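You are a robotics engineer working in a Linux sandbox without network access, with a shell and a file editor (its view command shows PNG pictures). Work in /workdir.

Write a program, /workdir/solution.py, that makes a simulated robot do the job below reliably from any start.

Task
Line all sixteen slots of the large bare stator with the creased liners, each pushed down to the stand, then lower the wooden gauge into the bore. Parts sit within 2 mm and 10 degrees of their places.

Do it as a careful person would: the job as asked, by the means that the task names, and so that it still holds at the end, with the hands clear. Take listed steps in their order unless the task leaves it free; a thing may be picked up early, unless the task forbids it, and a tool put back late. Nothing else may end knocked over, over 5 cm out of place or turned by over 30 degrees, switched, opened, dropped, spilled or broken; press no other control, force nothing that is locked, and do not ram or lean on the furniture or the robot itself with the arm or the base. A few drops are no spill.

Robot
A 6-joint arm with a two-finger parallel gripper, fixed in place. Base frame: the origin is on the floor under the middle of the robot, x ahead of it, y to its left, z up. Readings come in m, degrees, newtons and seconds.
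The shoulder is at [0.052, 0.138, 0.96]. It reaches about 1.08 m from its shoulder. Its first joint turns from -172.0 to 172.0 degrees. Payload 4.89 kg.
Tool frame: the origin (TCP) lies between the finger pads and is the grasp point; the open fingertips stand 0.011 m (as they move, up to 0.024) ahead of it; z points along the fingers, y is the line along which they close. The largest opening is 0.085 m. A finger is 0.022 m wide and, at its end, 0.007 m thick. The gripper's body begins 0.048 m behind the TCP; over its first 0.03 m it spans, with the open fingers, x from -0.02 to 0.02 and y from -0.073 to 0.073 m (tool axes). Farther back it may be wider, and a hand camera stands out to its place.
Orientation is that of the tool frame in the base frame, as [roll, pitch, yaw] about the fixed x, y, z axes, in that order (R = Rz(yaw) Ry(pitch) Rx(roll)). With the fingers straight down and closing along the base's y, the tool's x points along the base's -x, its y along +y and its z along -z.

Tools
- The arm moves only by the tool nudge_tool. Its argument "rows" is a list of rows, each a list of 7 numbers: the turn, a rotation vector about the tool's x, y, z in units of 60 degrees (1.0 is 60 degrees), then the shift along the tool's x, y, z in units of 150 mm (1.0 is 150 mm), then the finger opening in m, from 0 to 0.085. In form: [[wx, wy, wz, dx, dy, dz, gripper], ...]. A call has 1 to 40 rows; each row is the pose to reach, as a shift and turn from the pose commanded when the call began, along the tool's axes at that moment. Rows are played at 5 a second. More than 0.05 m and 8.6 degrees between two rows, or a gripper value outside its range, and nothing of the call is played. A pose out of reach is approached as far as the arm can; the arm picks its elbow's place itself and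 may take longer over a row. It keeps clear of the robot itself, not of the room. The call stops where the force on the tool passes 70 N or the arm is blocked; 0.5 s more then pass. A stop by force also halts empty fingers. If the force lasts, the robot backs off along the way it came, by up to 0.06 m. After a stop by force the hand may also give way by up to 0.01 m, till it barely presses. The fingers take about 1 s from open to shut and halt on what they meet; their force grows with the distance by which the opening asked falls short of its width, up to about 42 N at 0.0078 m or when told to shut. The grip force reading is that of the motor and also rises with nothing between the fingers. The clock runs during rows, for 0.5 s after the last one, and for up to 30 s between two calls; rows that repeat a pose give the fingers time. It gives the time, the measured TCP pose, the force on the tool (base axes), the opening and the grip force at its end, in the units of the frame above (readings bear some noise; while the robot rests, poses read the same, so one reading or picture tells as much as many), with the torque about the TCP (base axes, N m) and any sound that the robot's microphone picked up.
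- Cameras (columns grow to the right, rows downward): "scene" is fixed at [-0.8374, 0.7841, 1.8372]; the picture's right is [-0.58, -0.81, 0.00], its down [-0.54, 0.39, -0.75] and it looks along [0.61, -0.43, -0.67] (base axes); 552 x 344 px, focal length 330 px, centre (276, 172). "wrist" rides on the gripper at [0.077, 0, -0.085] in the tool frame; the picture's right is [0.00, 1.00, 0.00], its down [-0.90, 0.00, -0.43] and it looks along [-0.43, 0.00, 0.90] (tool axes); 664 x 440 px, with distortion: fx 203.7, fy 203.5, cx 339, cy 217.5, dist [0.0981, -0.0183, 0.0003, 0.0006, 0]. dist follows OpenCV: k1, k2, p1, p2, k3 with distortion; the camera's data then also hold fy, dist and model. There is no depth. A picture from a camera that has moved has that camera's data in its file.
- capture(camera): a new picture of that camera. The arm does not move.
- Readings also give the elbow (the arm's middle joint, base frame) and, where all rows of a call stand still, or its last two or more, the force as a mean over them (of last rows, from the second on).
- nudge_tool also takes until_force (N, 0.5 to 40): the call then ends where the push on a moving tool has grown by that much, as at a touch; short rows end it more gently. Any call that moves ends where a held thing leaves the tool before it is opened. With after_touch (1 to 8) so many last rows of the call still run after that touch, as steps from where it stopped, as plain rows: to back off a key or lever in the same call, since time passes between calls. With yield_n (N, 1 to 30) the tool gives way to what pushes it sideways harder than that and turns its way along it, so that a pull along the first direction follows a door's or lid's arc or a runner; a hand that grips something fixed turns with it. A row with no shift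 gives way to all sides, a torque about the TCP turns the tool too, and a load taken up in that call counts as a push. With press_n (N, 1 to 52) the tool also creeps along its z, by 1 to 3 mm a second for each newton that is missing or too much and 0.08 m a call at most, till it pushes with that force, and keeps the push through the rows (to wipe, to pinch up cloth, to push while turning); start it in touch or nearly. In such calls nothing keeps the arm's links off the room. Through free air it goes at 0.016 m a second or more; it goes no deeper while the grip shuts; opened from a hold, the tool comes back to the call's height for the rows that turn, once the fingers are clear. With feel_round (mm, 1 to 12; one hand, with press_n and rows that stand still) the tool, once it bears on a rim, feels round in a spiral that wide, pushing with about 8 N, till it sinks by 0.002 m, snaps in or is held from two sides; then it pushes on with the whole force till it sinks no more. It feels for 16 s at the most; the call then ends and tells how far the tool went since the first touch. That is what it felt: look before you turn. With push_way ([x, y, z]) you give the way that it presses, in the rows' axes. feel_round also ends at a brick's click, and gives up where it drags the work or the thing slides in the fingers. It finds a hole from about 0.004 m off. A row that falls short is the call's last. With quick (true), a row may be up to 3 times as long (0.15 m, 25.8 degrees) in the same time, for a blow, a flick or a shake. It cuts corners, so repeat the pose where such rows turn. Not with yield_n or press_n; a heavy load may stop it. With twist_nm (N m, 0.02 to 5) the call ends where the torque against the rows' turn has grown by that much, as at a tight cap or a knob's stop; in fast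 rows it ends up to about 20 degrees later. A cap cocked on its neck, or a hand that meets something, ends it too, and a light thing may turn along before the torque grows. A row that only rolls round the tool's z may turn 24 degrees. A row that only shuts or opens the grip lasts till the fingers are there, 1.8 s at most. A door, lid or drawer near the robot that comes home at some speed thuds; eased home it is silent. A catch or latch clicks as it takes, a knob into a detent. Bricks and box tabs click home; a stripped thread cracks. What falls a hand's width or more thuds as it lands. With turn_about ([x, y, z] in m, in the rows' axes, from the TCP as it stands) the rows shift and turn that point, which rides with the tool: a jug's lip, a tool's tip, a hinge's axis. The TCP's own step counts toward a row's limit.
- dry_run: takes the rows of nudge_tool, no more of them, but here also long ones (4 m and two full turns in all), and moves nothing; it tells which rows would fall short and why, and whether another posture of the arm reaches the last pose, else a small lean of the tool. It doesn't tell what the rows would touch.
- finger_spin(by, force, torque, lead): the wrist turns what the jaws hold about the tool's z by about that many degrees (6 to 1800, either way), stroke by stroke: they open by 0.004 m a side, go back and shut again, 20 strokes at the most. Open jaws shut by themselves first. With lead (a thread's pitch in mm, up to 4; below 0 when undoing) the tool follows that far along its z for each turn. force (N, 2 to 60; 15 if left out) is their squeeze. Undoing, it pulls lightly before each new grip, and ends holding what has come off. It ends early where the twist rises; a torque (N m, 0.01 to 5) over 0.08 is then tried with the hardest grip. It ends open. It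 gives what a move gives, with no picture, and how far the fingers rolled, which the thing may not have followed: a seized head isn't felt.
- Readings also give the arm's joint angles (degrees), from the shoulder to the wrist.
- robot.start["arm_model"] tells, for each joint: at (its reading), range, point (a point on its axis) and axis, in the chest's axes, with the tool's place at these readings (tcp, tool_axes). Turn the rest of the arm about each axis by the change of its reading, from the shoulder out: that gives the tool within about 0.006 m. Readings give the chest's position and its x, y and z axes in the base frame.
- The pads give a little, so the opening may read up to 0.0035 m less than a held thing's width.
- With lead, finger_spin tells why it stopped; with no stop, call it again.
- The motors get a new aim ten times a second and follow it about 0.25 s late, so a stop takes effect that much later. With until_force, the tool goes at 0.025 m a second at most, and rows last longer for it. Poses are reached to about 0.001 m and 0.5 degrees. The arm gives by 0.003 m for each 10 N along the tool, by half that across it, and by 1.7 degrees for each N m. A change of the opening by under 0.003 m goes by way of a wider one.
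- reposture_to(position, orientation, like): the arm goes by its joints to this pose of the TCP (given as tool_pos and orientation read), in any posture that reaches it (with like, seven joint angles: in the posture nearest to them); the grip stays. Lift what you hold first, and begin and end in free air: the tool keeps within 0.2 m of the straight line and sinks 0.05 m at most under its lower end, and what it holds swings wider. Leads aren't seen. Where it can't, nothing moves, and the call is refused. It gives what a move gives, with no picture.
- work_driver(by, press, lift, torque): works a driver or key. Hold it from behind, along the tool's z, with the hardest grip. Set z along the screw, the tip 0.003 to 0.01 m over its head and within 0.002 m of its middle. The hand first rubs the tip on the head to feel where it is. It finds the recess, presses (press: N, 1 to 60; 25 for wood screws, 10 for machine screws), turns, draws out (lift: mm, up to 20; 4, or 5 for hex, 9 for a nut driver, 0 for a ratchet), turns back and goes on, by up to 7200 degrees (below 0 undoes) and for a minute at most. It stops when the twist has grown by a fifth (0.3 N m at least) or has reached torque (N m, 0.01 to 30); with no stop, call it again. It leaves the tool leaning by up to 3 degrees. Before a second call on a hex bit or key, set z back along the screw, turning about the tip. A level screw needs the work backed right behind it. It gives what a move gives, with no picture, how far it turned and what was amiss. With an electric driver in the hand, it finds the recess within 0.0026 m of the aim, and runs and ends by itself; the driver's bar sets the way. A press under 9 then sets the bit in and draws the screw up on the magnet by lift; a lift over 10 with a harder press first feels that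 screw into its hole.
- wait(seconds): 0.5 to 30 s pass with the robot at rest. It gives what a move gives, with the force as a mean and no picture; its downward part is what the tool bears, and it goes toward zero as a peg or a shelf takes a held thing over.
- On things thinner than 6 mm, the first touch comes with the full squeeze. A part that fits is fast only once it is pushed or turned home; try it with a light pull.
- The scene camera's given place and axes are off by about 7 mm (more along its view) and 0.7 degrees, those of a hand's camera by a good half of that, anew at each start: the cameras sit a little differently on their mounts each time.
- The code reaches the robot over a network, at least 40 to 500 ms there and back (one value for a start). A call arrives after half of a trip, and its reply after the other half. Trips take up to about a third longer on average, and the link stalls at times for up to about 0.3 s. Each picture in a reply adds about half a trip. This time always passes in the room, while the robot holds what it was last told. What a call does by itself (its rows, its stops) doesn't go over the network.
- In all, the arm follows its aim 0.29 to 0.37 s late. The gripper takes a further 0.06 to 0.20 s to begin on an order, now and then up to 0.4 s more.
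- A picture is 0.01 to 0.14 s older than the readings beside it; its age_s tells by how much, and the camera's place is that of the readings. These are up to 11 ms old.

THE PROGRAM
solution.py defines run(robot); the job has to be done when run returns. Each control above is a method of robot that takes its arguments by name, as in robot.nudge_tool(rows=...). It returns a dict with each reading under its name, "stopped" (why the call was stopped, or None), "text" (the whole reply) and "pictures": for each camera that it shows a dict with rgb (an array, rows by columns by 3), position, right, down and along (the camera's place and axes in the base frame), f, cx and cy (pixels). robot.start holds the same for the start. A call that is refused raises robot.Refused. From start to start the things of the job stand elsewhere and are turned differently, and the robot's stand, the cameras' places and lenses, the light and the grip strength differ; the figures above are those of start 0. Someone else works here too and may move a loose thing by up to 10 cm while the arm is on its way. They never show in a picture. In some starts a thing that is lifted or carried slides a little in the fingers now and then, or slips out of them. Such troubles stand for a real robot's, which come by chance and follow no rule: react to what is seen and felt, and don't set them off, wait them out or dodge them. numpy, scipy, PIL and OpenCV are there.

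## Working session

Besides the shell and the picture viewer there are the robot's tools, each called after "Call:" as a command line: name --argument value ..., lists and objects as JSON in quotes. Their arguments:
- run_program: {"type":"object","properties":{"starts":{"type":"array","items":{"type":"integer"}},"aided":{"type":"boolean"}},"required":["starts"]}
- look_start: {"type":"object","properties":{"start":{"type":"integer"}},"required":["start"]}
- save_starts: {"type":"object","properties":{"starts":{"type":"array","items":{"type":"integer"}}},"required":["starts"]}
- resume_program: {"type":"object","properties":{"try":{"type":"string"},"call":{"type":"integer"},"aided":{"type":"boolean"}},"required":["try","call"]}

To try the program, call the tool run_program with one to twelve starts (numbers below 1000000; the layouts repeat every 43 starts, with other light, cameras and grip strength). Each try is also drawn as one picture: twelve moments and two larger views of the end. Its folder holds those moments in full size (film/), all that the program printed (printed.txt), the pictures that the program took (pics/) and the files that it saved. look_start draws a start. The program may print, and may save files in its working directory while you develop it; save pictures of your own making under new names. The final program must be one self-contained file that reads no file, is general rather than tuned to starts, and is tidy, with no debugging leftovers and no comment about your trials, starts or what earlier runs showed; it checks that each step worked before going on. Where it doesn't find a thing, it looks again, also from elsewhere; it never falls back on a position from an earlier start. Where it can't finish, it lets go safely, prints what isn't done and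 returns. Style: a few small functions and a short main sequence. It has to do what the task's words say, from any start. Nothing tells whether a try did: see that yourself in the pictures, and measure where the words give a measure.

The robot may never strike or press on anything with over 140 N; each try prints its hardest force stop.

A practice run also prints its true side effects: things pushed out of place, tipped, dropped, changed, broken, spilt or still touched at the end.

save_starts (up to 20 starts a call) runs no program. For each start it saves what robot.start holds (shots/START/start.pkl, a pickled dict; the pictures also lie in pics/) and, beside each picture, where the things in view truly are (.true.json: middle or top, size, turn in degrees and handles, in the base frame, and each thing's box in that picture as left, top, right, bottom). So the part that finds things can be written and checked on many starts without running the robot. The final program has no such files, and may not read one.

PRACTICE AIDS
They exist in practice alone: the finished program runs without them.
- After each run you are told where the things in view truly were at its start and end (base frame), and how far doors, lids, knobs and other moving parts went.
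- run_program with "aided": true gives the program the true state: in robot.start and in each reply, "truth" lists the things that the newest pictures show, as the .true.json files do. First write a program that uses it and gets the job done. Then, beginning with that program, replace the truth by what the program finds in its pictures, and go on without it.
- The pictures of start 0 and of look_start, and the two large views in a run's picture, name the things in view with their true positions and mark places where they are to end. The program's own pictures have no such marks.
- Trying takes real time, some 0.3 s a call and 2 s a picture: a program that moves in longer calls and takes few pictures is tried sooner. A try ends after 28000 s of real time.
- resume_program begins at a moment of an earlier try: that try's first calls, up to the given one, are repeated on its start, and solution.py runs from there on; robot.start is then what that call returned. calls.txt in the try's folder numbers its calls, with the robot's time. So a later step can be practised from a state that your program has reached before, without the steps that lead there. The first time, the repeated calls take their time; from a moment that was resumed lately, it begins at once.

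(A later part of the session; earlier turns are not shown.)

View /tmp/a.png

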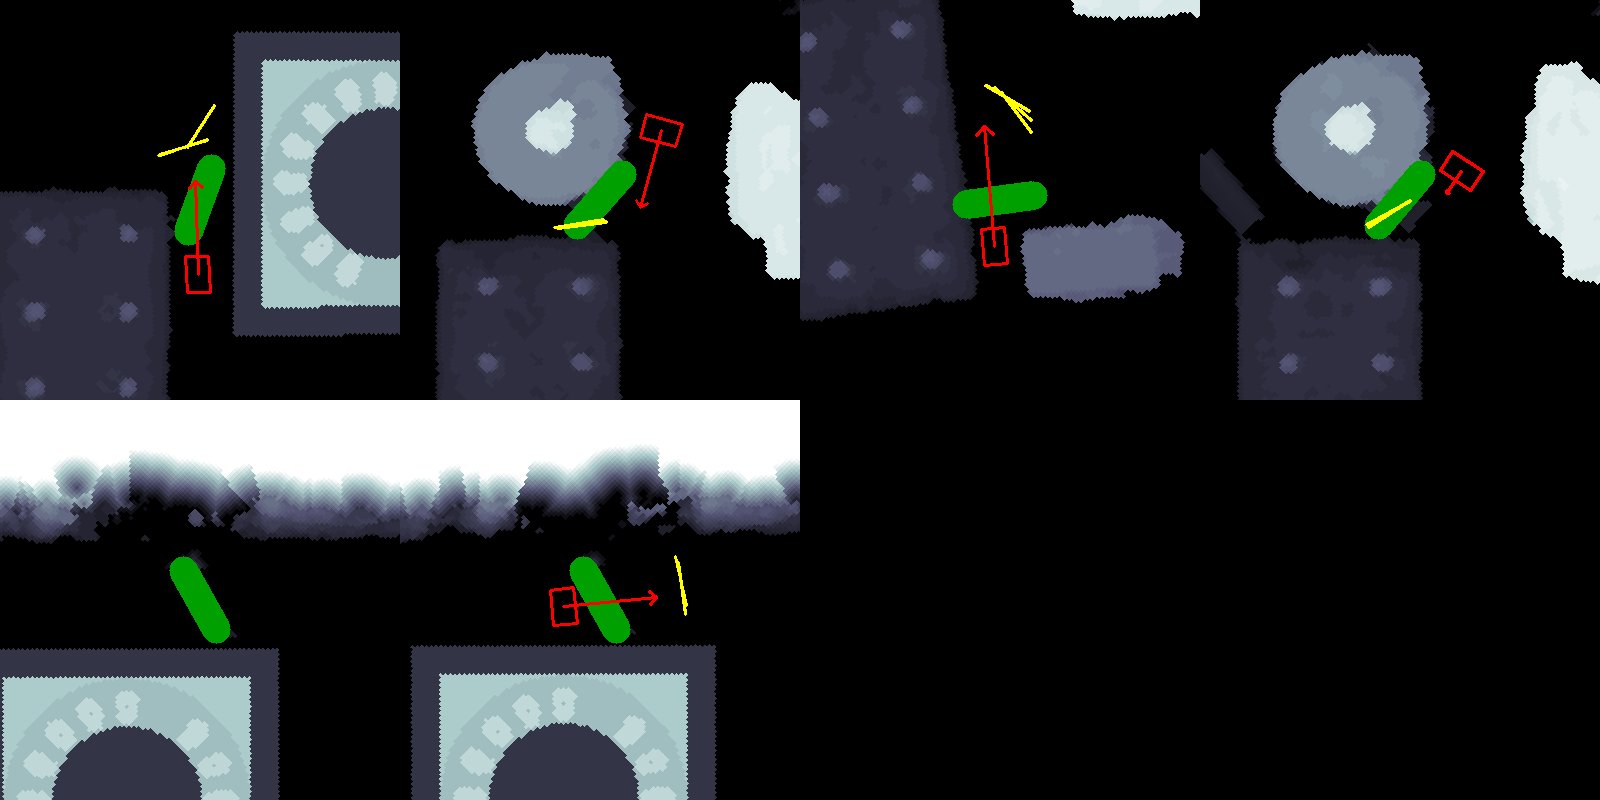

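```bash
cd /workdir; ls; wc -l src/*.py dev/logger.py; cat src/a_base.py src/b_stator.py src/c_map.py
```

```text
dev
pics
runs
shots
solution.py
src
start0
  310 src/a_base.py
   85 src/b_stator.py
   90 src/c_map.py
  129 src/d_liner.py
  136 src/e_bench.py
  171 src/f_plan.py
  229 src/g_act.py
   98 src/h_gauge.py
   43 src/i_main.py
   66 dev/logger.py
 1357 total
"""Line the sixteen slots of the stator, then lower the gauge into its bore.

Poses are 4 x 4 matrices in the base frame. The frame of a liner has z along its length
and x from its slit to its round back; that of the stator lies in the middle of its top
face, with x pointing away from the robot.
"""
from collections import namedtuple
from contextlib import suppress
from itertools import islice

import cv2
import numpy as np
from scipy import ndimage
from scipy.optimize import least_squares
from scipy.signal import fftconvolve
from scipy.spatial import cKDTree
from scipy.spatial.transform import Rotation

MM, DEG = 0.001, np.pi / 180
UP = np.array([0.0, 0.0, 1.0])
SHOULDER = np.array([0.06, 0.0, 0.96])
CAMERA_X = 0.077
OPEN = 0.085
STATOR_HEIGHT, STACK_HEIGHT = 0.061, 0.041
CELL = 0.002
PATIENCE = 10
RNG = np.random.default_rng(0)


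class Lost(Exception):
    """A thing is not where it was thought to be; the bench has to be looked over again."""


class Unfinished(Exception):
    """The job cannot be carried on."""


# ---------------------------------------------------------------- geometry

def unit(v):
    return v / np.linalg.norm(v, axis=-1, keepdims=True)


def frame(position, axes=np.eye(3)):
    pose = np.zeros(np.broadcast_shapes(np.shape(position)[:-1], np.shape(axes)[:-2]) + (4, 4))
    pose[..., :3, :3], pose[..., :3, 3], pose[..., 3, 3] = axes, position, 1
    return pose


def offset(steps):
    """Poses from rows of a shift and a rotation vector."""
    steps = np.asarray(steps, float)
    return frame(steps[..., :3], Rotation.from_rotvec(steps[..., 3:]).as_matrix())


def shift(x=0.0, y=0.0, z=0.0):
    return frame(np.stack(np.broadcast_arrays(x, y, z), -1))


def raised(pose, height):
    return shift(z=height) @ pose


def turn(axis, angle):
    return offset(np.multiply.outer(angle, np.eye(6)[3 + "xyz".index(axis)]))


def apply(pose, points):
    return points @ np.swapaxes(pose[..., :3, :3], -1, -2) + pose[..., None, :3, 3]


def grid(*axes):
    """Every combination of the values, one in a row."""
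    return np.stack(np.meshgrid(*axes, indexing="ij"), -1).reshape(-1, len(axes))


def mirrored(half_mm):
    half = np.array(half_mm) * MM
    return np.r_[half, half[-2::-1] * [1, -1]]


inv = np.linalg.inv
DOWN = turn("x", np.pi)


# ---------------------------------------------------------------- arm

def wrist(position, along):
    """The arm's two wrist centres, the normal of its plane and how far it is stretched."""
    outer = position - 0.242 * along
    x, y, _ = np.moveaxis(outer - SHOULDER, -1, 0)
    swing = np.arctan2(y, x) - np.arcsin(np.minimum(0.134 / np.hypot(x, y), 1))
    side = np.stack([-np.sin(swing), np.cos(swing), 0 * swing], -1)
    inner = outer - 0.1 * unit(np.cross(along, side))
    return outer, inner, side, np.linalg.norm(inner - 0.134 * side - SHOULDER, axis=-1)


def rolled(position, along, roll):
    """The tool pose that points along a direction with the last joint at an angle."""
    outer, inner, _, _ = wrist(position, along)
    zero = unit(inner - outer)
    return frame(position, np.stack([zero, np.cross(along, zero), along], -1)) @ turn("z", roll)


def roll_of(tools):
    relative = inv(rolled(tools[..., :3, 3], tools[..., :3, 2], 0.0)) @ tools
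    return np.arctan2(relative[..., 1, 0], relative[..., 0, 0])


def in_reach(tools):
    _, _, side, stretch = wrist(tools[..., :3, 3], tools[..., :3, 2])
    singular = np.abs((side * tools[..., :3, 2]).sum(-1)) > 0.93
    return (stretch > 0.25) & (stretch < 0.81) & (np.abs(roll_of(tools)) < 168 * DEG) & ~singular


def pulled_in(tool):
    """The nearest pose toward the robot that the arm reaches."""
    if in_reach(tool):
        return tool
    inward = unit((SHOULDER - tool[:3, 3]) * [1, 1, 0])
    while wrist(tool[:3, 3], tool[:3, 2])[3] > 0.80:
        tool = frame(0.005 * inward) @ tool
    return rolled(tool[:3, 3], tool[:3, 2], np.clip(roll_of(tool), -165 * DEG, 165 * DEG))


def path(start, goal, step):
    """Poses along a straight line, on which the last joint stays within its range."""
    ends = [np.r_[p[:3, 3], p[:3, 2], roll_of(p)] for p in (start, goal)]
    count = max(1, int(np.ceil(np.linalg.norm(goal[:3, 3] - start[:3, 3]) / step)))
    while True:
        line = np.linspace(*ends, count + 1)
        poses = rolled(line[:, :3], unit(line[:, 3:6]), line[:, 6])
        turns = Rotation.from_matrix((inv(poses[:-1]) @ poses[1:])[:, :3, :3]).magnitude()
        if turns.max() < 8.3 * DEG:
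            return poses[1:]
        count += 1


def pose_in(reply):
    axes = Rotation.from_euler("xyz", reply["orientation"], degrees=True).as_matrix()
    return frame(np.array(reply["tool_pos"]), axes)


class Arm:
    """Moves the tool to poses in the base frame and takes the hand camera's pictures."""

    def __init__(self, robot):
        self.robot, self.reply = robot, robot.start
        self.aim, self.samples = self.pose, 1
        self.opening = OPEN
        self.mount = np.zeros(6)

    @property
    def pose(self):
        return pose_in(self.reply)

    @property
    def width(self):
        return self.reply["gripper_width"]

    def move(self, goal=None, opening=None, step=0.045, rest=1, via=(), **guards):
        """Go in straight lines to a pose; tells whether the tool got there without a stop."""
        self.opening = self.opening if opening is None else opening
        stops = [self.aim, *via, self.aim if goal is None else goal]
        poses = [pose for start, end in zip(stops, stops[1:]) for pose in path(start, end, step)]
        poses += poses[-1:] * rest
        while poses:
            part, poses = np.array(poses[:20]), poses[20:]
            steps = inv(self.aim) @ part
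            turns = Rotation.from_matrix(steps[:, :3, :3]).as_rotvec(degrees=True)
            rows = np.c_[turns / 60, steps[:, :3, 3] / 0.15, np.full(len(part), self.opening)]
            self.reply = self.robot.nudge_tool(rows=rows.tolist(), **guards)
            error = inv(part[-1]) @ self.pose
            error = np.r_[error[:3, 3], Rotation.from_matrix(error[:3, :3]).as_rotvec()]
            short = self.reply["stopped"] or np.abs(error / np.repeat([5 * MM, 3 * DEG], 3)).max() > 1
            # A stop or giving way leaves the commanded pose uncertain; the readings since then settle it.
            self.samples = 1 if short or guards.keys() & {"yield_n", "press_n"} else self.samples + 1
            self.aim = part[-1] @ offset(error / self.samples)
            if "left the tool" in (self.reply["stopped"] or ""):
                raise Lost("something slipped out of the fingers")
            if short:
                return False
        return True

    def descend(self, height, step, force, **guards):
        """Go straight down to a height; tells whether the tool got there without a touch."""
        return self.move(raised(self.aim, height - self.aim[2, 3]), step=step, until_force=force, **guards)

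    def centre(self, goal):
        """Work off what the tool stands beside a pose."""
        for _ in range(3):
            error = (goal - self.pose)[:3, 3] * [1, 1, 0]
            if np.linalg.norm(error) > 0.55 * MM:
                self.move(frame(error) @ self.aim)

    def look(self):
        return View(self.robot.capture(camera="wrist")["pictures"]["wrist"], self.mount)


# ---------------------------------------------------------------- pictures

class View:
    """A picture, its camera and its edges."""

    def __init__(self, picture, mount=np.zeros(6)):
        self.picture, self.rgb = picture, picture["rgb"]
        u, _, v = np.linalg.svd(np.c_[picture["right"], picture["down"], picture["along"]])
        self.nominal = frame(np.array(picture["position"]), u @ v)
        self.pose = self.nominal @ offset(mount)
        r, g, b = cv2.split(np.sqrt(self.rgb.astype(np.float32) + 4))
        grey = (r + g + b) / 3
        self.edges = cv2.merge([cv2.Sobel(channel, -1, *way, scale=1 / 8)
                                for channel in (grey, 2 * (r - b)) for way in ((1, 0), (0, 1))])
        self.bends = cv2.merge([cv2.Sobel(grey, -1, *way, scale=-1 / 5) for way in ((2, 0), (1, 1), (0, 2))])

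    def lens(self, points):
        """Pixels of points given in the camera's frame."""
        c = self.picture
        k1, k2, p1, p2 = map(float, c.get("dist", np.zeros(4))[:4])
        depth = np.maximum(points[..., 2], MM)
        x, y = points[..., 0] / depth, points[..., 1] / depth
        r2 = np.minimum(x * x + y * y, 4)
        gain = 1 + r2 * (k1 + k2 * r2) + 2 * (p1 * y + p2 * x)
        return np.stack([c["f"] * (x * gain + p2 * r2) + c["cx"],
                         c.get("fy", c["f"]) * (y * gain + p1 * r2) + c["cy"]], -1)

    def pixels(self, points):
        return self.lens((points - self.pose[:3, 3]) @ self.pose[:3, :3])

    def sample(self, image, points):
        return cv2.remap(image, self.pixels(points).astype(np.float32), None, cv2.INTER_LINEAR)


def past_fingers(points):
    """Whether the hand camera sees points, given in its frame, past the open gripper."""
    depth = np.maximum(points[..., 2], MM)
    x, y = np.abs(points[..., 0]) / depth, points[..., 1] / depth
    skyline = np.interp(x, [0.28, 0.29, 0.5, 0.75, 1.1, 1.5], [0.66, 0.08, 0.08, 0.42, 0.48, 0.95])
    return (x < 1.4) & (y > -0.92) & (y < skyline)


class Outline:
    """The edges of a thing, in its own frame. Those of a thin thing may also show as bright lines."""

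    def __init__(self, segments, spacing, thin=False):
        points, steps, self.index, self.thin = [], [], [], thin
        for index, (a, b) in enumerate(segments):
            count = int(np.ceil(np.linalg.norm(b - a) / spacing))
            points += [a + (b - a) * (k + 0.5) / count for k in range(count)]
            steps += [(b - a) / count] * count
            self.index += [index] * count
        self.points, self.ends = np.float32(points), np.float32(points) + np.float32(steps)

    def seen_from(self, eyes):
        return np.ones((len(eyes), len(self.points)), bool)

    def match(self, views, poses, held=False):
        """For each pose, how well the outline lies on edges of the pictures, from 0 to 1."""
        total, length = 0, 1e-6
        for view in views:
            local = np.float32(inv(view.pose) @ poses)
            axes, places = local[:, :3, :3], local[:, :3, 3:]
            seen = self.seen_from(-(axes * places).sum(1))
            used = seen.any(0)
            points, ends = (np.swapaxes(axes @ p[used].T + places, 1, 2) for p in (self.points, self.ends))
            pixels = view.lens(points)
            way = view.lens(ends) - pixels
            size = np.hypot(way[..., 0], way[..., 1]) + 1e-6
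            wx, wy = way[..., 0] / size, way[..., 1] / size
            ax, ay, bx, by = cv2.split(cv2.remap(view.edges, pixels, None, cv2.INTER_CUBIC))
            across = (ax * wy - ay * wx) ** 2 + (bx * wy - by * wx) ** 2
            along = (ax * wx + ay * wy) ** 2 + (bx * wx + by * wy) ** 2
            if self.thin:
                xx, xy, yy = cv2.split(cv2.remap(view.bends, pixels, None, cv2.INTER_CUBIC))
                across += np.maximum(xx * wy * wy - 2 * xy * wx * wy + yy * wx * wx, 0) ** 2
            edge = np.maximum(np.sqrt(across) - 0.5 * np.sqrt(along), 0)
            weight = size * (seen[:, used] & (held or past_fingers(points.mean(0))))
            total, length = total + (weight * edge / (edge + 0.6)).sum(1), length + weight.sum(1)
        return total / length


def search(score, spread, start=0.0, prior=0.003, count=300, rounds=12):
    """The best six numbers within a spread, by the cross-entropy method, and their score."""
    spread = np.asarray(spread, float)
    mean, cover = np.zeros(6), np.eye(6)
    for k in range(rounds):
        steps = RNG.multivariate_normal(mean, cover, count * (1 if k else 3), method="eigh") * (spread > 0)
        merit = score(start + steps * spread) - prior * (steps ** 2).sum(1)
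        best = steps[np.argsort(-merit)[:count // 10]]
        mean, cover = best.mean(0), 0.3 * cover + 0.7 * np.cov(best.T)
    return start + mean * spread, float(score((start + mean * spread)[None])[0])


def fit(outline, views, guess, mm, degrees, held=False, **options):
    """The pose near a guess in which an outline matches the pictures best, and its score."""
    step, score = search(lambda steps: outline.match(views, guess @ offset(steps), held),
                         np.r_[np.multiply(mm, MM), np.multiply(degrees, DEG)], **options)
    return guess @ offset(step), score


def chain(corners, z=0.0):
    corners = np.c_[corners, np.full(len(corners), z)]
    return list(zip(corners[:-1], corners[1:]))


def arc(radius, start, stop, count):
    angles = np.linspace(start, stop, count + 1)
    return radius * np.c_[np.cos(angles), np.sin(angles)]


# ---------------------------------------------------------------- stator

SLOT = mirrored([(48.2, 5.2), (59.4, 7.15), (63.0, 6.19), (65.6, 3.58), (66.55, 0)])
TOOTH = chain(SLOT) + chain(arc(0.044, 4 * DEG, 18.5 * DEG, 2))
SLOT_TURNS = turn("z", np.arange(16) * np.pi / 8)
STATOR = Outline([apply(t, np.array(edge)) for t in SLOT_TURNS for edge in TOOTH], 6 * MM)
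STACK = Outline(chain(arc(0.075 * np.sqrt(2), np.pi / 4, 2.25 * np.pi, 4)), 5 * MM)


def find_ring(view, middle, reach, step):
    """The strongest ring of sixteen marks at the stator's height: pose and score."""
    axis = np.arange(-reach, reach, step)
    grid = np.dstack([*np.meshgrid(axis, axis), np.zeros((len(axis),) * 2)]) + middle
    image = np.log(view.sample(cv2.cvtColor(view.rgb, cv2.COLOR_RGB2GRAY), grid).astype(np.float32) + 10)
    image -= cv2.GaussianBlur(image, (0, 0), 0.008 / step)
    x, y = np.meshgrid(*[np.arange(-int(0.075 / step), int(0.075 / step) + 1) * step] * 2)
    ring = np.exp(-0.5 * ((np.hypot(x, y) - 0.059) / 0.005) ** 2)
    ring /= ring.sum()
    wave = fftconvolve(image, ring * np.exp(16j * np.arctan2(y, x)), "same")
    score = np.abs(wave) / np.sqrt(fftconvolve(image ** 2, ring, "same") + 1e-3)
    best = np.unravel_index(score.argmax(), score.shape)
    return frame(grid[best]) @ turn("z", np.angle(-wave[best]) / 16), score[best]


def over(point, height, roll=0.0, lean=0.0, ahead=0.0):
    """The pose, within reach, from which the camera looks down on a point."""
    tool = rolled(point + height * UP, -UP, roll)
    return pulled_in(tool @ turn("y", lean) @ shift(x=ahead - CAMERA_X))


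def find_stator(arm):
    """Find the ring of slots in the scene picture, or else by sweeping round with the hand."""
    level = np.array([*SHOULDER[:2], 0.80])
    scene = View(arm.robot.capture(camera="scene")["pictures"]["scene"])
    guesses = [find_ring(scene, level, 1.0, 3 * MM)[0][:3, 3]]
    guesses += [level + [*xy, 0] for xy in arc(0.7, -100 * DEG, 120 * DEG, 11)]
    for guess in guesses:
        arm.move(over(guess, 0.22, ahead=0.03), OPEN)
        stator, score = find_ring(arm.look(), guess, 0.25, 2 * MM)
        if score > 0.45:
            return stator
    raise Unfinished("the stator was not found")


def squared(views, stator):
    """Turn the stator's frame by whole slots till it lies along the sides of the stack."""
    outward = (stator[:3, 3] - SHOULDER) * [1, 1, 0]
    ways = stator @ SLOT_TURNS
    ways = ways[np.argsort(ways[:, :3, 0] @ outward)[-4:]]
    return ways[STACK.match(views, ways).argmax()]


def calibrate(arm, stator):
    """Look at the stator from all round; solve for its pose and for the camera's mount."""
    views = []
    for roll, lean, height in [(0, 0, 0.10), (-75, 20, 0.07), (-150, 0, 0.07), (-150, -20, 0.10), (-75, -20, 0.10),
                               (0, -20, 0.07), (0, 20, 0.07), (75, 0, 0.07), (150, 20, 0.10), (150, -20, 0.07)]:
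        arm.move(over(stator[:3, 3], height, roll * DEG, lean * DEG, ahead=0.03))
        views.append(arm.look())
    marks = np.c_[arc(0.055, 0, 1.5 * np.pi, 3), np.zeros(4)]
    rings = [max((find_ring(view, stator[:3, 3] + z * UP, 0.11, 2 * MM) for z in (-0.008, 0, 0.008)),
                 key=lambda found: found[1])[0] for view in views]
    sightings = [frame(ring[:3, 3], stator[:3, :3]) for ring in rings]
    for spread in (1.5, 0.6, 0.3):
        fits = [fit(STATOR, [view], seen, [spread, spread, 2 * spread], [spread] * 3)
                for view, seen in zip(views, sightings)]
        pixels = [view.pixels(apply(seen, marks)) for view, (seen, _) in zip(views, fits)]

        def errors(x):
            points = apply(stator @ offset([*x[6:9], 0, 0, x[9]]), marks)
            misses = [view.lens(apply(inv(view.nominal @ offset(x[:6])), points)) - target
                      for view, target in zip(views, pixels)]
            return np.r_[np.ravel(misses), x[:3] / 0.03, x[3:6] / 0.05]

        solved = least_squares(errors, np.r_[arm.mount, np.zeros(4)], loss="soft_l1", f_scale=0.2, x_scale=0.01)
        arm.mount, stator = solved.x[:6], stator @ offset([*solved.x[6:9], 0, 0, solved.x[9]])
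        for view in views:
            view.pose = view.nominal @ offset(arm.mount)
        sightings = [stator] * len(views)
        log("calibrate", spread, np.median(np.abs(solved.fun)), arm.mount * 1000, stator[:3, 3] * 1000, [f[1] for f in fits])
    if np.median(np.abs(solved.fun)) > 0.5:
        raise Unfinished("the views of the stator do not agree")
    return squared(views, stator)


# ---------------------------------------------------------------- map of the bench

class DepthMap:
    """Depths that stereo finds between two neighbouring views."""
    FOCAL, HALF = 230, np.array([380, 280])

    def __init__(self, left, right, level):
        self.eye, base = left.pose[:3, 3], right.pose[:3, 3] - left.pose[:3, 3]
        x, y = unit(base), unit(np.cross(-UP, base))
        self.axes = np.c_[x, y, np.cross(x, y)]
        column, row = np.meshgrid(*[np.arange(2 * half) for half in self.HALF])
        rays = np.dstack([(np.dstack([column, row]) - self.HALF) / self.FOCAL, np.ones(row.shape)]) @ self.axes.T
        images = [view.sample(np.uint8(np.sqrt(view.rgb * 255.0)), view.pose[:3, 3] + rays) for view in (left, right)]
        clear = [past_fingers(rays @ view.pose[:3, :3]) for view in (left, right)]
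        scale, height = self.FOCAL * np.linalg.norm(base), self.eye[2] - level
        least = int(scale / (height + 0.03))
        count = 16 * int(np.ceil((scale / (height - 0.11) - least) / 16))
        matcher = cv2.StereoSGBM_create(least, count, 3, P1=216, P2=1300, disp12MaxDiff=1, preFilterCap=31,
                                        uniquenessRatio=10, speckleWindowSize=30, speckleRange=1,
                                        mode=cv2.STEREO_SGBM_MODE_HH)
        disparity = np.maximum(matcher.compute(*images) / 16, 1)
        partner = np.maximum(column - disparity.astype(int), 0)
        good = (disparity > least) & clear[0] & np.take_along_axis(clear[1], partner, 1)
        self.depth = np.float32(np.where(good, scale / disparity, np.nan))
        self.points = np.float32(self.eye + rays[good] * self.depth[good, None])
        self.image = images[0]

    def probe(self, points):
        """How far behind each point the surface seen lies, and its colour."""
        local = (points - self.eye) @ self.axes
        pixels = np.rint(local[:, :2] / local[:, 2:] * self.FOCAL).astype(int) + self.HALF
        column, row = np.clip(pixels, 0, 2 * self.HALF - 1).T
        return self.depth[row, column] - local[:, 2], self.image[row, column]


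def surface_points(views, level):
    """Points on which several depth maps agree, and whether each is paler than the wood."""
    maps = [DepthMap(a, b, level) for a, b in zip(views, views[1:])
            if 0.02 < np.linalg.norm(a.pose[:3, 3] - b.pose[:3, 3]) < 0.08]
    cells = np.concatenate([np.int32(np.rint(m.points[m.points[:, 2] > level - 4 * MM] / CELL)) for m in maps])
    _, first, counts = np.unique(cells @ [1 << 24, 1 << 12, 1], return_index=True, return_counts=True)
    points = cells[first[counts > 1]] * CELL
    agree, through, colours = np.zeros(len(points)), np.zeros(len(points)), np.zeros(points.shape)
    for depth_map in maps:
        gap, colour = depth_map.probe(points)
        hit = np.abs(gap) < 2.5 * MM
        agree, through, colours = agree + hit, through + (gap > 4 * MM), colours + hit[:, None] * colour
    good = (agree >= 3) & (agree > through)
    points, colours = points[good], 2 * np.log(colours[good] / agree[good, None] + 8)
    red, _, blue = (colours - np.median(colours[(points[:, 2] < level + 4 * MM)
                                                & (colours[:, 0] > colours[:, 1])], 0)).T
    return points, (blue - red > 0.22) & (blue > 0.4)


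def disc(width):
    return cv2.getStructuringElement(cv2.MORPH_ELLIPSE, (round(width / CELL) | 1,) * 2)


class Relief:
    """Heights over a grid of the base's x and y; zero where nothing was seen."""

    def __init__(self, middle, points, holes=0.0):
        self.corner = np.rint(middle[:2] / CELL) * CELL - 0.7
        self.heights = np.zeros((700, 700), np.float32)
        np.maximum.at(self.heights, self.cells(points), np.float32(points[:, 2]))
        self.heights = cv2.medianBlur(cv2.morphologyEx(self.heights, cv2.MORPH_CLOSE, disc(holes)), 3)

    def cells(self, points):
        index = np.clip(np.rint((points[..., :2] - self.corner) / CELL).astype(int), 0, 699)
        return index[..., 0], index[..., 1]

    def places(self):
        return self.corner + np.moveaxis(np.indices(self.heights.shape), 0, -1) * CELL

    def under(self, points):
        return self.heights[self.cells(points)]

    def blobs(self, mask):
        """The middle, at the top's height, and the area of each patch of a mask."""
        labels, count = ndimage.label(mask)
        for label in range(1, count + 1):
            cells = np.argwhere(labels == label)
            top = np.median(self.heights[tuple(cells.T)])
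            yield np.r_[self.corner + cells.mean(0) * CELL, top], len(cells) * CELL ** 2

    def opened(self, width):
        """The heights without whatever is narrower than a width."""
        return cv2.morphologyEx(self.heights, cv2.MORPH_OPEN, disc(width))
```

```bash
cd /workdir; cat src/d_liner.py src/e_bench.py
```

```text
# ---------------------------------------------------------------- liners

SECTION = mirrored([(-9.4, 1.85), (-7.65, 4.6), (2.8, 6.45), (6.1, 5.6), (8.5, 3.25), (9.4, 0)])
NORMALS = unit((np.roll(SECTION, -1, 0) - SECTION)[:, ::-1] * [-1, 1])
HALF_LENGTH = 0.025
RIM_GLARE = 1.5 * MM  # against the bench, a bright rim seems so much higher than it is
SEATED = SLOT_TURNS @ shift(0.0565, 0, HALF_LENGTH - STACK_HEIGHT)


class LinerOutline(Outline):
    """Both rims, and the creases and lips that run between them."""

    def __init__(self):
        creases = [(np.r_[corner, -0.023], np.r_[corner, 0.023]) for corner in SECTION]
        super().__init__(chain(SECTION, HALF_LENGTH) + chain(SECTION, -HALF_LENGTH) + creases, 4 * MM, thin=True)

    def seen_from(self, eyes):
        facing = eyes[:, :2] @ NORMALS.T > (SECTION * NORMALS).sum(1)
        rims = [facing[:, :-1] | (eyes[:, 2:] * end > HALF_LENGTH) for end in (1, -1)]
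        creases = facing != np.roll(facing, 1, 1)
        creases[:, [0, -1]] |= facing[:, -1:]
        return np.hstack(rims + [creases])[:, self.index]


LINER = LinerOutline()
RIM = Outline(chain(SECTION, HALF_LENGTH), 3 * MM, thin=True)
LINER_BODY = np.array([[*(scale * corner), z] for scale in (0.25, 0.5, 0.75, 0.95)
                       for corner in np.linspace(SECTION, np.roll(SECTION, 1, 0), 6).reshape(-1, 2)
                       for z in np.linspace(-HALF_LENGTH, HALF_LENGTH, 26)])


def distance_to(liner, points):
    """Roughly how far points lie outside of a liner."""
    x, y, z = np.abs(apply(inv(liner), points)).T
    return np.maximum(np.hypot(np.maximum(x - 3 * MM, 0), y) - 7 * MM, z - HALF_LENGTH)


def is_upright(liner):
    return abs(liner[2, 2]) > np.cos(8 * DEG)


def nearest_views(views, point, count=6):
    clear = [view for view in views if past_fingers(apply(inv(view.pose), point[None]))[0]]
    return sorted(clear, key=lambda view: np.linalg.norm(view.pose[:3, 3] - point))[:count]


def fit_liner(views, guess, mm, tilt):
    """Fit a liner near a guess, whichever way its slit faces."""
    tries = [fit(LINER, views, guess @ turn("z", angle), mm, [tilt, tilt, 20], count=80, rounds=5)
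             for angle in np.arange(6) * np.pi / 3]
    tries = sorted(tries, key=lambda found: -found[1])[:3]
    if tries[0][1] < 0.3:
        return tries[0]
    return max((fit(LINER, views, pose, np.divide(mm, 2), [tilt / 2, tilt / 2, 8], count=120, rounds=8)
                for pose, _ in tries), key=lambda found: found[1])


def slot_rises(views, stator):
    """How far the liner in each slot stands above its seat; NaN where the slot is empty."""
    rises, steps = [], shift(*grid([-0.7, 0, 0.7], [-0.5, 0, 0.5], np.arange(-4, 42, 2)).T * MM)
    for slot in stator @ SEATED:
        near = nearest_views(views, slot[:3, 3], 8)
        guess = slot @ steps[RIM.match(near, slot @ steps).argmax()]
        rim, score = fit(RIM, near, guess, [0.5, 0.5, 1], [0, 0, 2], count=80, rounds=5)
        rise = rim[2, 3] - slot[2, 3]
        log("  rise", score, rise * 1000) if score < 0.6 or -0.005 < rise < -0.002 or rise > 0.002 else 0
        rises.append(rise if rise > -4 * MM and score > 0.55 else np.nan)
    return np.array(rises)


def standing_liners(views, relief, level):
    """Liners that stand show as narrow peaks of the relief."""
    peaks = (relief.heights - relief.opened(0.03) > 0.012) & (relief.heights > level + 0.03)
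    for top, area in relief.blobs(peaks):
        near, middle = nearest_views(views, top), np.r_[top[:2], max(top[2] - HALF_LENGTH, level + HALF_LENGTH)]
        if 10 * MM ** 2 < area < 700 * MM ** 2 and near:
            yield fit_liner(near, frame(middle), [2.5, 2.5, 2], 0)


def lying_liners(views, points):
    """Liners that lie or lean show as strips of pale points."""
    while len(points):
        tree = cKDTree(points)
        crowd = tree.query_ball_point(points, 0.01, return_length=True)
        seed = points[crowd.argmax()]
        near, seen_in = points[tree.query_ball_point(seed, 0.05)], nearest_views(views, seed)
        if crowd.max() < 25 or not seen_in:
            return

        def filled(steps):
            x, y, z = np.moveaxis(apply(inv(laid(steps)), near[::2]), -1, 0)
            return np.exp(-((x * x + y * y) / 0.007 ** 2) ** 2 - (z / HALF_LENGTH) ** 8).sum(1) / 150

        def laid(steps):
            return frame(seed) @ turn("z", steps[..., 5]) @ turn("y", np.pi / 2) @ offset(steps * [1, 1, 1, 0, 1, 0])

        strip = laid(max((search(filled, [0.003, 0.005, 0.012, 0, 0.55, 0.4], np.eye(6)[5] * angle, count=100, rounds=8)
                          for angle in np.arange(4) * np.pi / 4), key=lambda found: found[1])[0])
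        pose, score = fit_liner(seen_in, shift(z=-3 * MM) @ strip, [2, 2, 3], 5)
        yield pose, score
        points = points[(distance_to(pose, points) > 3 * MM) & (np.linalg.norm(points - seed, axis=1) > 0.01)]


def find_liners(views, points, pale, stator, inserted):
    """The loose liners, of which there are as many as slots without one."""
    level, liners = stator[2, 3] - STATOR_HEIGHT, list(inserted)

    def keep(pose, score, least):
        log("  seen", pose, score) if least - 0.1 < score < least + 0.08 or (score > least and not is_upright(pose)) else 0
        if score > least and all(distance_to(other, pose[None, :3, 3]) > 0 for other in liners):
            liners.append(pose)

    x, y, _ = apply(inv(stator), points).T
    within = (x < 0.145) & (np.abs(y) < 0.5)
    for holes in (0, 0.012):
        for pose, score in standing_liners(views, Relief(stator[:3, 3], points[within], holes), level):
            keep(pose, score, 0.53)
        for liner in liners:
            within &= distance_to(liner, points) > 4 * MM
    points = points[within & pale & (points[:, 2] > level + 5 * MM)]
    whites = Relief(stator[:3, 3], points)
    whites.heights = cv2.dilate(whites.opened(0.03), disc(0.03))
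    strips = lying_liners(views, points[points[:, 2] > whites.under(points) + 4 * MM])
    for _ in range(16 - len(liners) + 12):
        if len(liners) < 16:
            keep(*next(strips, (None, 0)), 0.6)
    return liners[len(inserted):]


# ---------------------------------------------------------------- room for the hand

def block(x, y, z, step):
    """A grid of points, in mm, that fills a box and its mirror image across the grip."""
    points = grid(*[np.linspace(a, b, int(np.ceil((b - a) / step)) + 1) for a, b in (x, y, z)]) * MM
    return np.r_[points, points * [1, -1, 1]]


TIP = 0.024
SLACK = 4 * MM
SHUT = -2 * SLACK
FINGERS = np.r_[block((-11, 11), (0.1, 11.5), (6, 24), 4), block((-11, 11), (0.1, 17.5), (-13, 4), 6),
                block((-14, 14), (0.1, 26), (-17, -17), 7), block((-20, 20), (0.1, 35), (-22, -22), 7),
                block((-20, 20), (0.1, 42), (-45, -33), 10)]
HOUSING = np.r_[block((-20, 20), (0, 60), (-50, -50), 12), block((-20, 20), (0, 70), (-85, -62), 14),
                block((-38, 38), (0, 38), (-200, -75), 20), block((45, 100), (0, 24), (-115, -72), 12)]
JOINT = np.array([[*xy, z] for radius, z in ((0.06, -0.02), (0.04, -0.06)) for xy in arc(radius, 0, 2 * np.pi, 16)])


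def drawn_back(width):
    """The fingers swing on links, so their tips draw back as they open."""
    return 0.057 - np.sqrt(0.057 ** 2 - (width / 2 - 0.006) ** 2)


def hand_points(tools, widths):
    """Points of the fingers, a little wider than what they grip, and of the rest, a little lower than it is."""
    widths = np.broadcast_to(widths, len(tools))[:, None, None]
    fingers = FINGERS + widths / 2 * np.sign(FINGERS) * [0, 1, 0] - drawn_back(widths) * UP
    outer, inner, side, _ = wrist(tools[:, :3, 3], tools[:, :3, 2])
    joints = [centre[:, None] + JOINT for centre in (outer, inner, inner - 0.134 * side)]
    return np.hstack([apply(tools, fingers), np.hstack([apply(tools, HOUSING), *joints]) - 6 * MM * UP])


class Bench:
    """What a survey shows: loose liners, lined slots and the height of everything else."""

    def __init__(self, views, stator):
        self.views, self.stator, self.level = views, stator, stator[2, 3] - STATOR_HEIGHT
        self.slots, self.rises, self.latest = stator @ SEATED, slot_rises(views, stator), []
        points, pale = surface_points(views, self.level)
        self.liners = find_liners(views, points, pale, stator, self.inserted())
        for liner in self.liners + self.inserted():
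            points = points[distance_to(liner, points) > 4 * MM]
        self.relief = Relief(stator[:3, 3], points)
        self.fill_gaps()

    def fill_gaps(self):
        """Small gaps are as high as their edges; what was not seen at the back is taken to rise steeply."""
        heights = self.relief.heights
        gap, nearest = ndimage.distance_transform_edt(heights == 0, CELL, return_indices=True)
        heights = np.where(heights < self.level + 0.011, self.level, heights)[tuple(nearest)]
        x, y = np.moveaxis((self.relief.places() - self.stator[:2, 3]) @ self.stator[:2, :2], -1, 0)
        self.relief.heights = np.float32(np.where(x > 0.14, heights + 3 * gap, np.where(gap < 0.015, heights, self.level)))
        # The stator's shape is known better than it is seen: bore, teeth, corners with bolts, stand and the bench around.
        radius, square, stand = np.hypot(x, y), np.maximum(abs(x), abs(y)), STATOR_HEIGHT - STACK_HEIGHT
        self.known = np.select([radius < 0.045, radius < 0.074, square < 0.074, square < 0.091, square < 0.099],
                               self.level + np.array([stand, STATOR_HEIGHT, STATOR_HEIGHT + 0.004, stand, 0]))
        self.inland = ndimage.distance_transform_edt((gap < 0.015) | (self.known > 0), CELL)

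    @property
    def empty(self):
        return np.isnan(self.rises)

    def inserted(self):
        return list(raised(self.slots, self.rises)[~self.empty])

    def heights(self, without=None, hopeful=False):
        """The relief with the liners. Stereo fattens things a little; hopeful takes that off."""
        heights = self.relief.heights.copy()
        if hopeful:
            heights = cv2.erode(heights, disc(0.008)) - 3 * MM
            heights[heights < self.level + 0.01] = self.level
        heights = np.float32(np.where(self.known > 0, self.known, heights))
        for liner in self.liners + self.inserted():
            if liner is not without:
                body = np.float32(apply(liner, LINER_BODY))
                np.maximum.at(heights, self.relief.cells(body), body[:, 2])
        return heights

    def room(self, tools, widths, without=None):
        """For each tool pose, 0 where it does not fit, 1 where it may, up to 5 where it is 6 mm from everything."""
        room, heights = np.zeros(len(tools), int), self.heights(without)
        margins = [self.heights(without, True)] + [cv2.dilate(heights, disc(width)) for width in (0, 0.004, 0.008, 0.012)]
        usable = np.flatnonzero(in_reach(tools) & in_reach(raised(tools, 0.06)))
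        for first in range(0, len(usable), 500):
            part = usable[first:first + 500]
            points = hand_points(tools[part], np.broadcast_to(widths, len(tools))[part])
            cells = self.relief.cells(points)
            room[part] = sum((points[..., 2] > margin[cells] + 0.5 * MM).all(1) for margin in margins)
        return room

    def free_spots(self):
        """Places on the bare bench, well inside its edges, the roomiest in front of the stator first."""
        spots = apply(self.stator, grid(np.arange(-0.24, 0.1, 0.015), np.arange(-0.3, 0.3, 0.015), [-STATOR_HEIGHT]))
        cells = self.relief.cells(spots)
        clear = ndimage.distance_transform_edt(self.heights() < self.level + MM, CELL)[cells]
        away = np.linalg.norm(spots - apply(self.stator, np.array([[-0.17, 0, -STATOR_HEIGHT]])), axis=1)
        order = np.argsort(0.1 * away - np.minimum(clear, 0.055))
        return spots[order[((clear > 0.018) & (self.inland[cells] > 0.06))[order]]][:25]

    def viewpoint(self, point, height, roll, ahead=0.0):
        """A pose with room for the open hand from which the camera looks down on a point."""
        tools = np.array([over(point, height + higher, np.clip(roll + more * DEG, -2.8, 2.8), ahead=ahead)
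                          for higher in (0, 0.02, 0.05, 0.1) for more in (0, 60, -60, 120, -120)])
        return tools[self.room(raised(tools, -0.008), OPEN).argmax()]


def survey(arm, stator):
    """Three zigzag rows of pictures over the bench; each survey is placed a little differently."""
    views, jitter = [], RNG.uniform(-0.02, 0.02, 2)
    TAG[0] = "survey"
    for x, roll, way in ((-0.31, 0, 1), (-0.14, 0, -1), (0.05, 165 * DEG, 1)):
        for k, y in enumerate(np.linspace(-0.31, 0.31, 15)[::way]):
            place = apply(stator, np.array([[*(jitter + [x + 0.028 * (k % 2 - 0.5), y]), 0]]))[0]
            arm.move(over(place, 0.105, roll), OPEN)
            views.append(arm.look())
    TAG[0] = ""
    return views


def travel(arm, bench, goal, opening=None, load=np.zeros((0, 3))):
    """Rise, cross over and come down to a pose. A load, given as points, is carried as low as things allow."""
    ceiling = np.maximum(cv2.dilate(bench.heights(), disc(0.03)), bench.level + (0 if len(load) else 0.066)) + 0.012
    tools = np.r_[arm.aim[None], path(arm.aim, goal, 0.02)]
    points = np.concatenate([hand_points(tools, max(arm.width, opening or 0)), apply(tools, load)], 1)
    lifts = (ceiling[bench.relief.cells(points)] - points[..., 2]).max(1)
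    lifts[[0, -1]] = np.maximum(lifts[[0, -1]], 0)
    heights = np.minimum(tools[:, 2, 3] + (lifts if len(load) else np.maximum(lifts, 0)), 1.0)
    heights = np.minimum(np.maximum.accumulate(heights), np.maximum.accumulate(heights[::-1])[::-1])
    stops = [pulled_in(tool) for tool in raised(tools, ndimage.maximum_filter1d(heights, 3) - tools[:, 2, 3])]
    for leg, width in ((stops[:1], None), (stops[1:], opening), ([goal], opening)):
        if not np.allclose(leg[-1], arm.aim, atol=2 * MM) and not arm.move(leg[-1], width, 0.03, via=leg[:-1]):
            log("  blocked", leg[-1], arm.pose)
            raise Lost("the arm did not get where it should")
```

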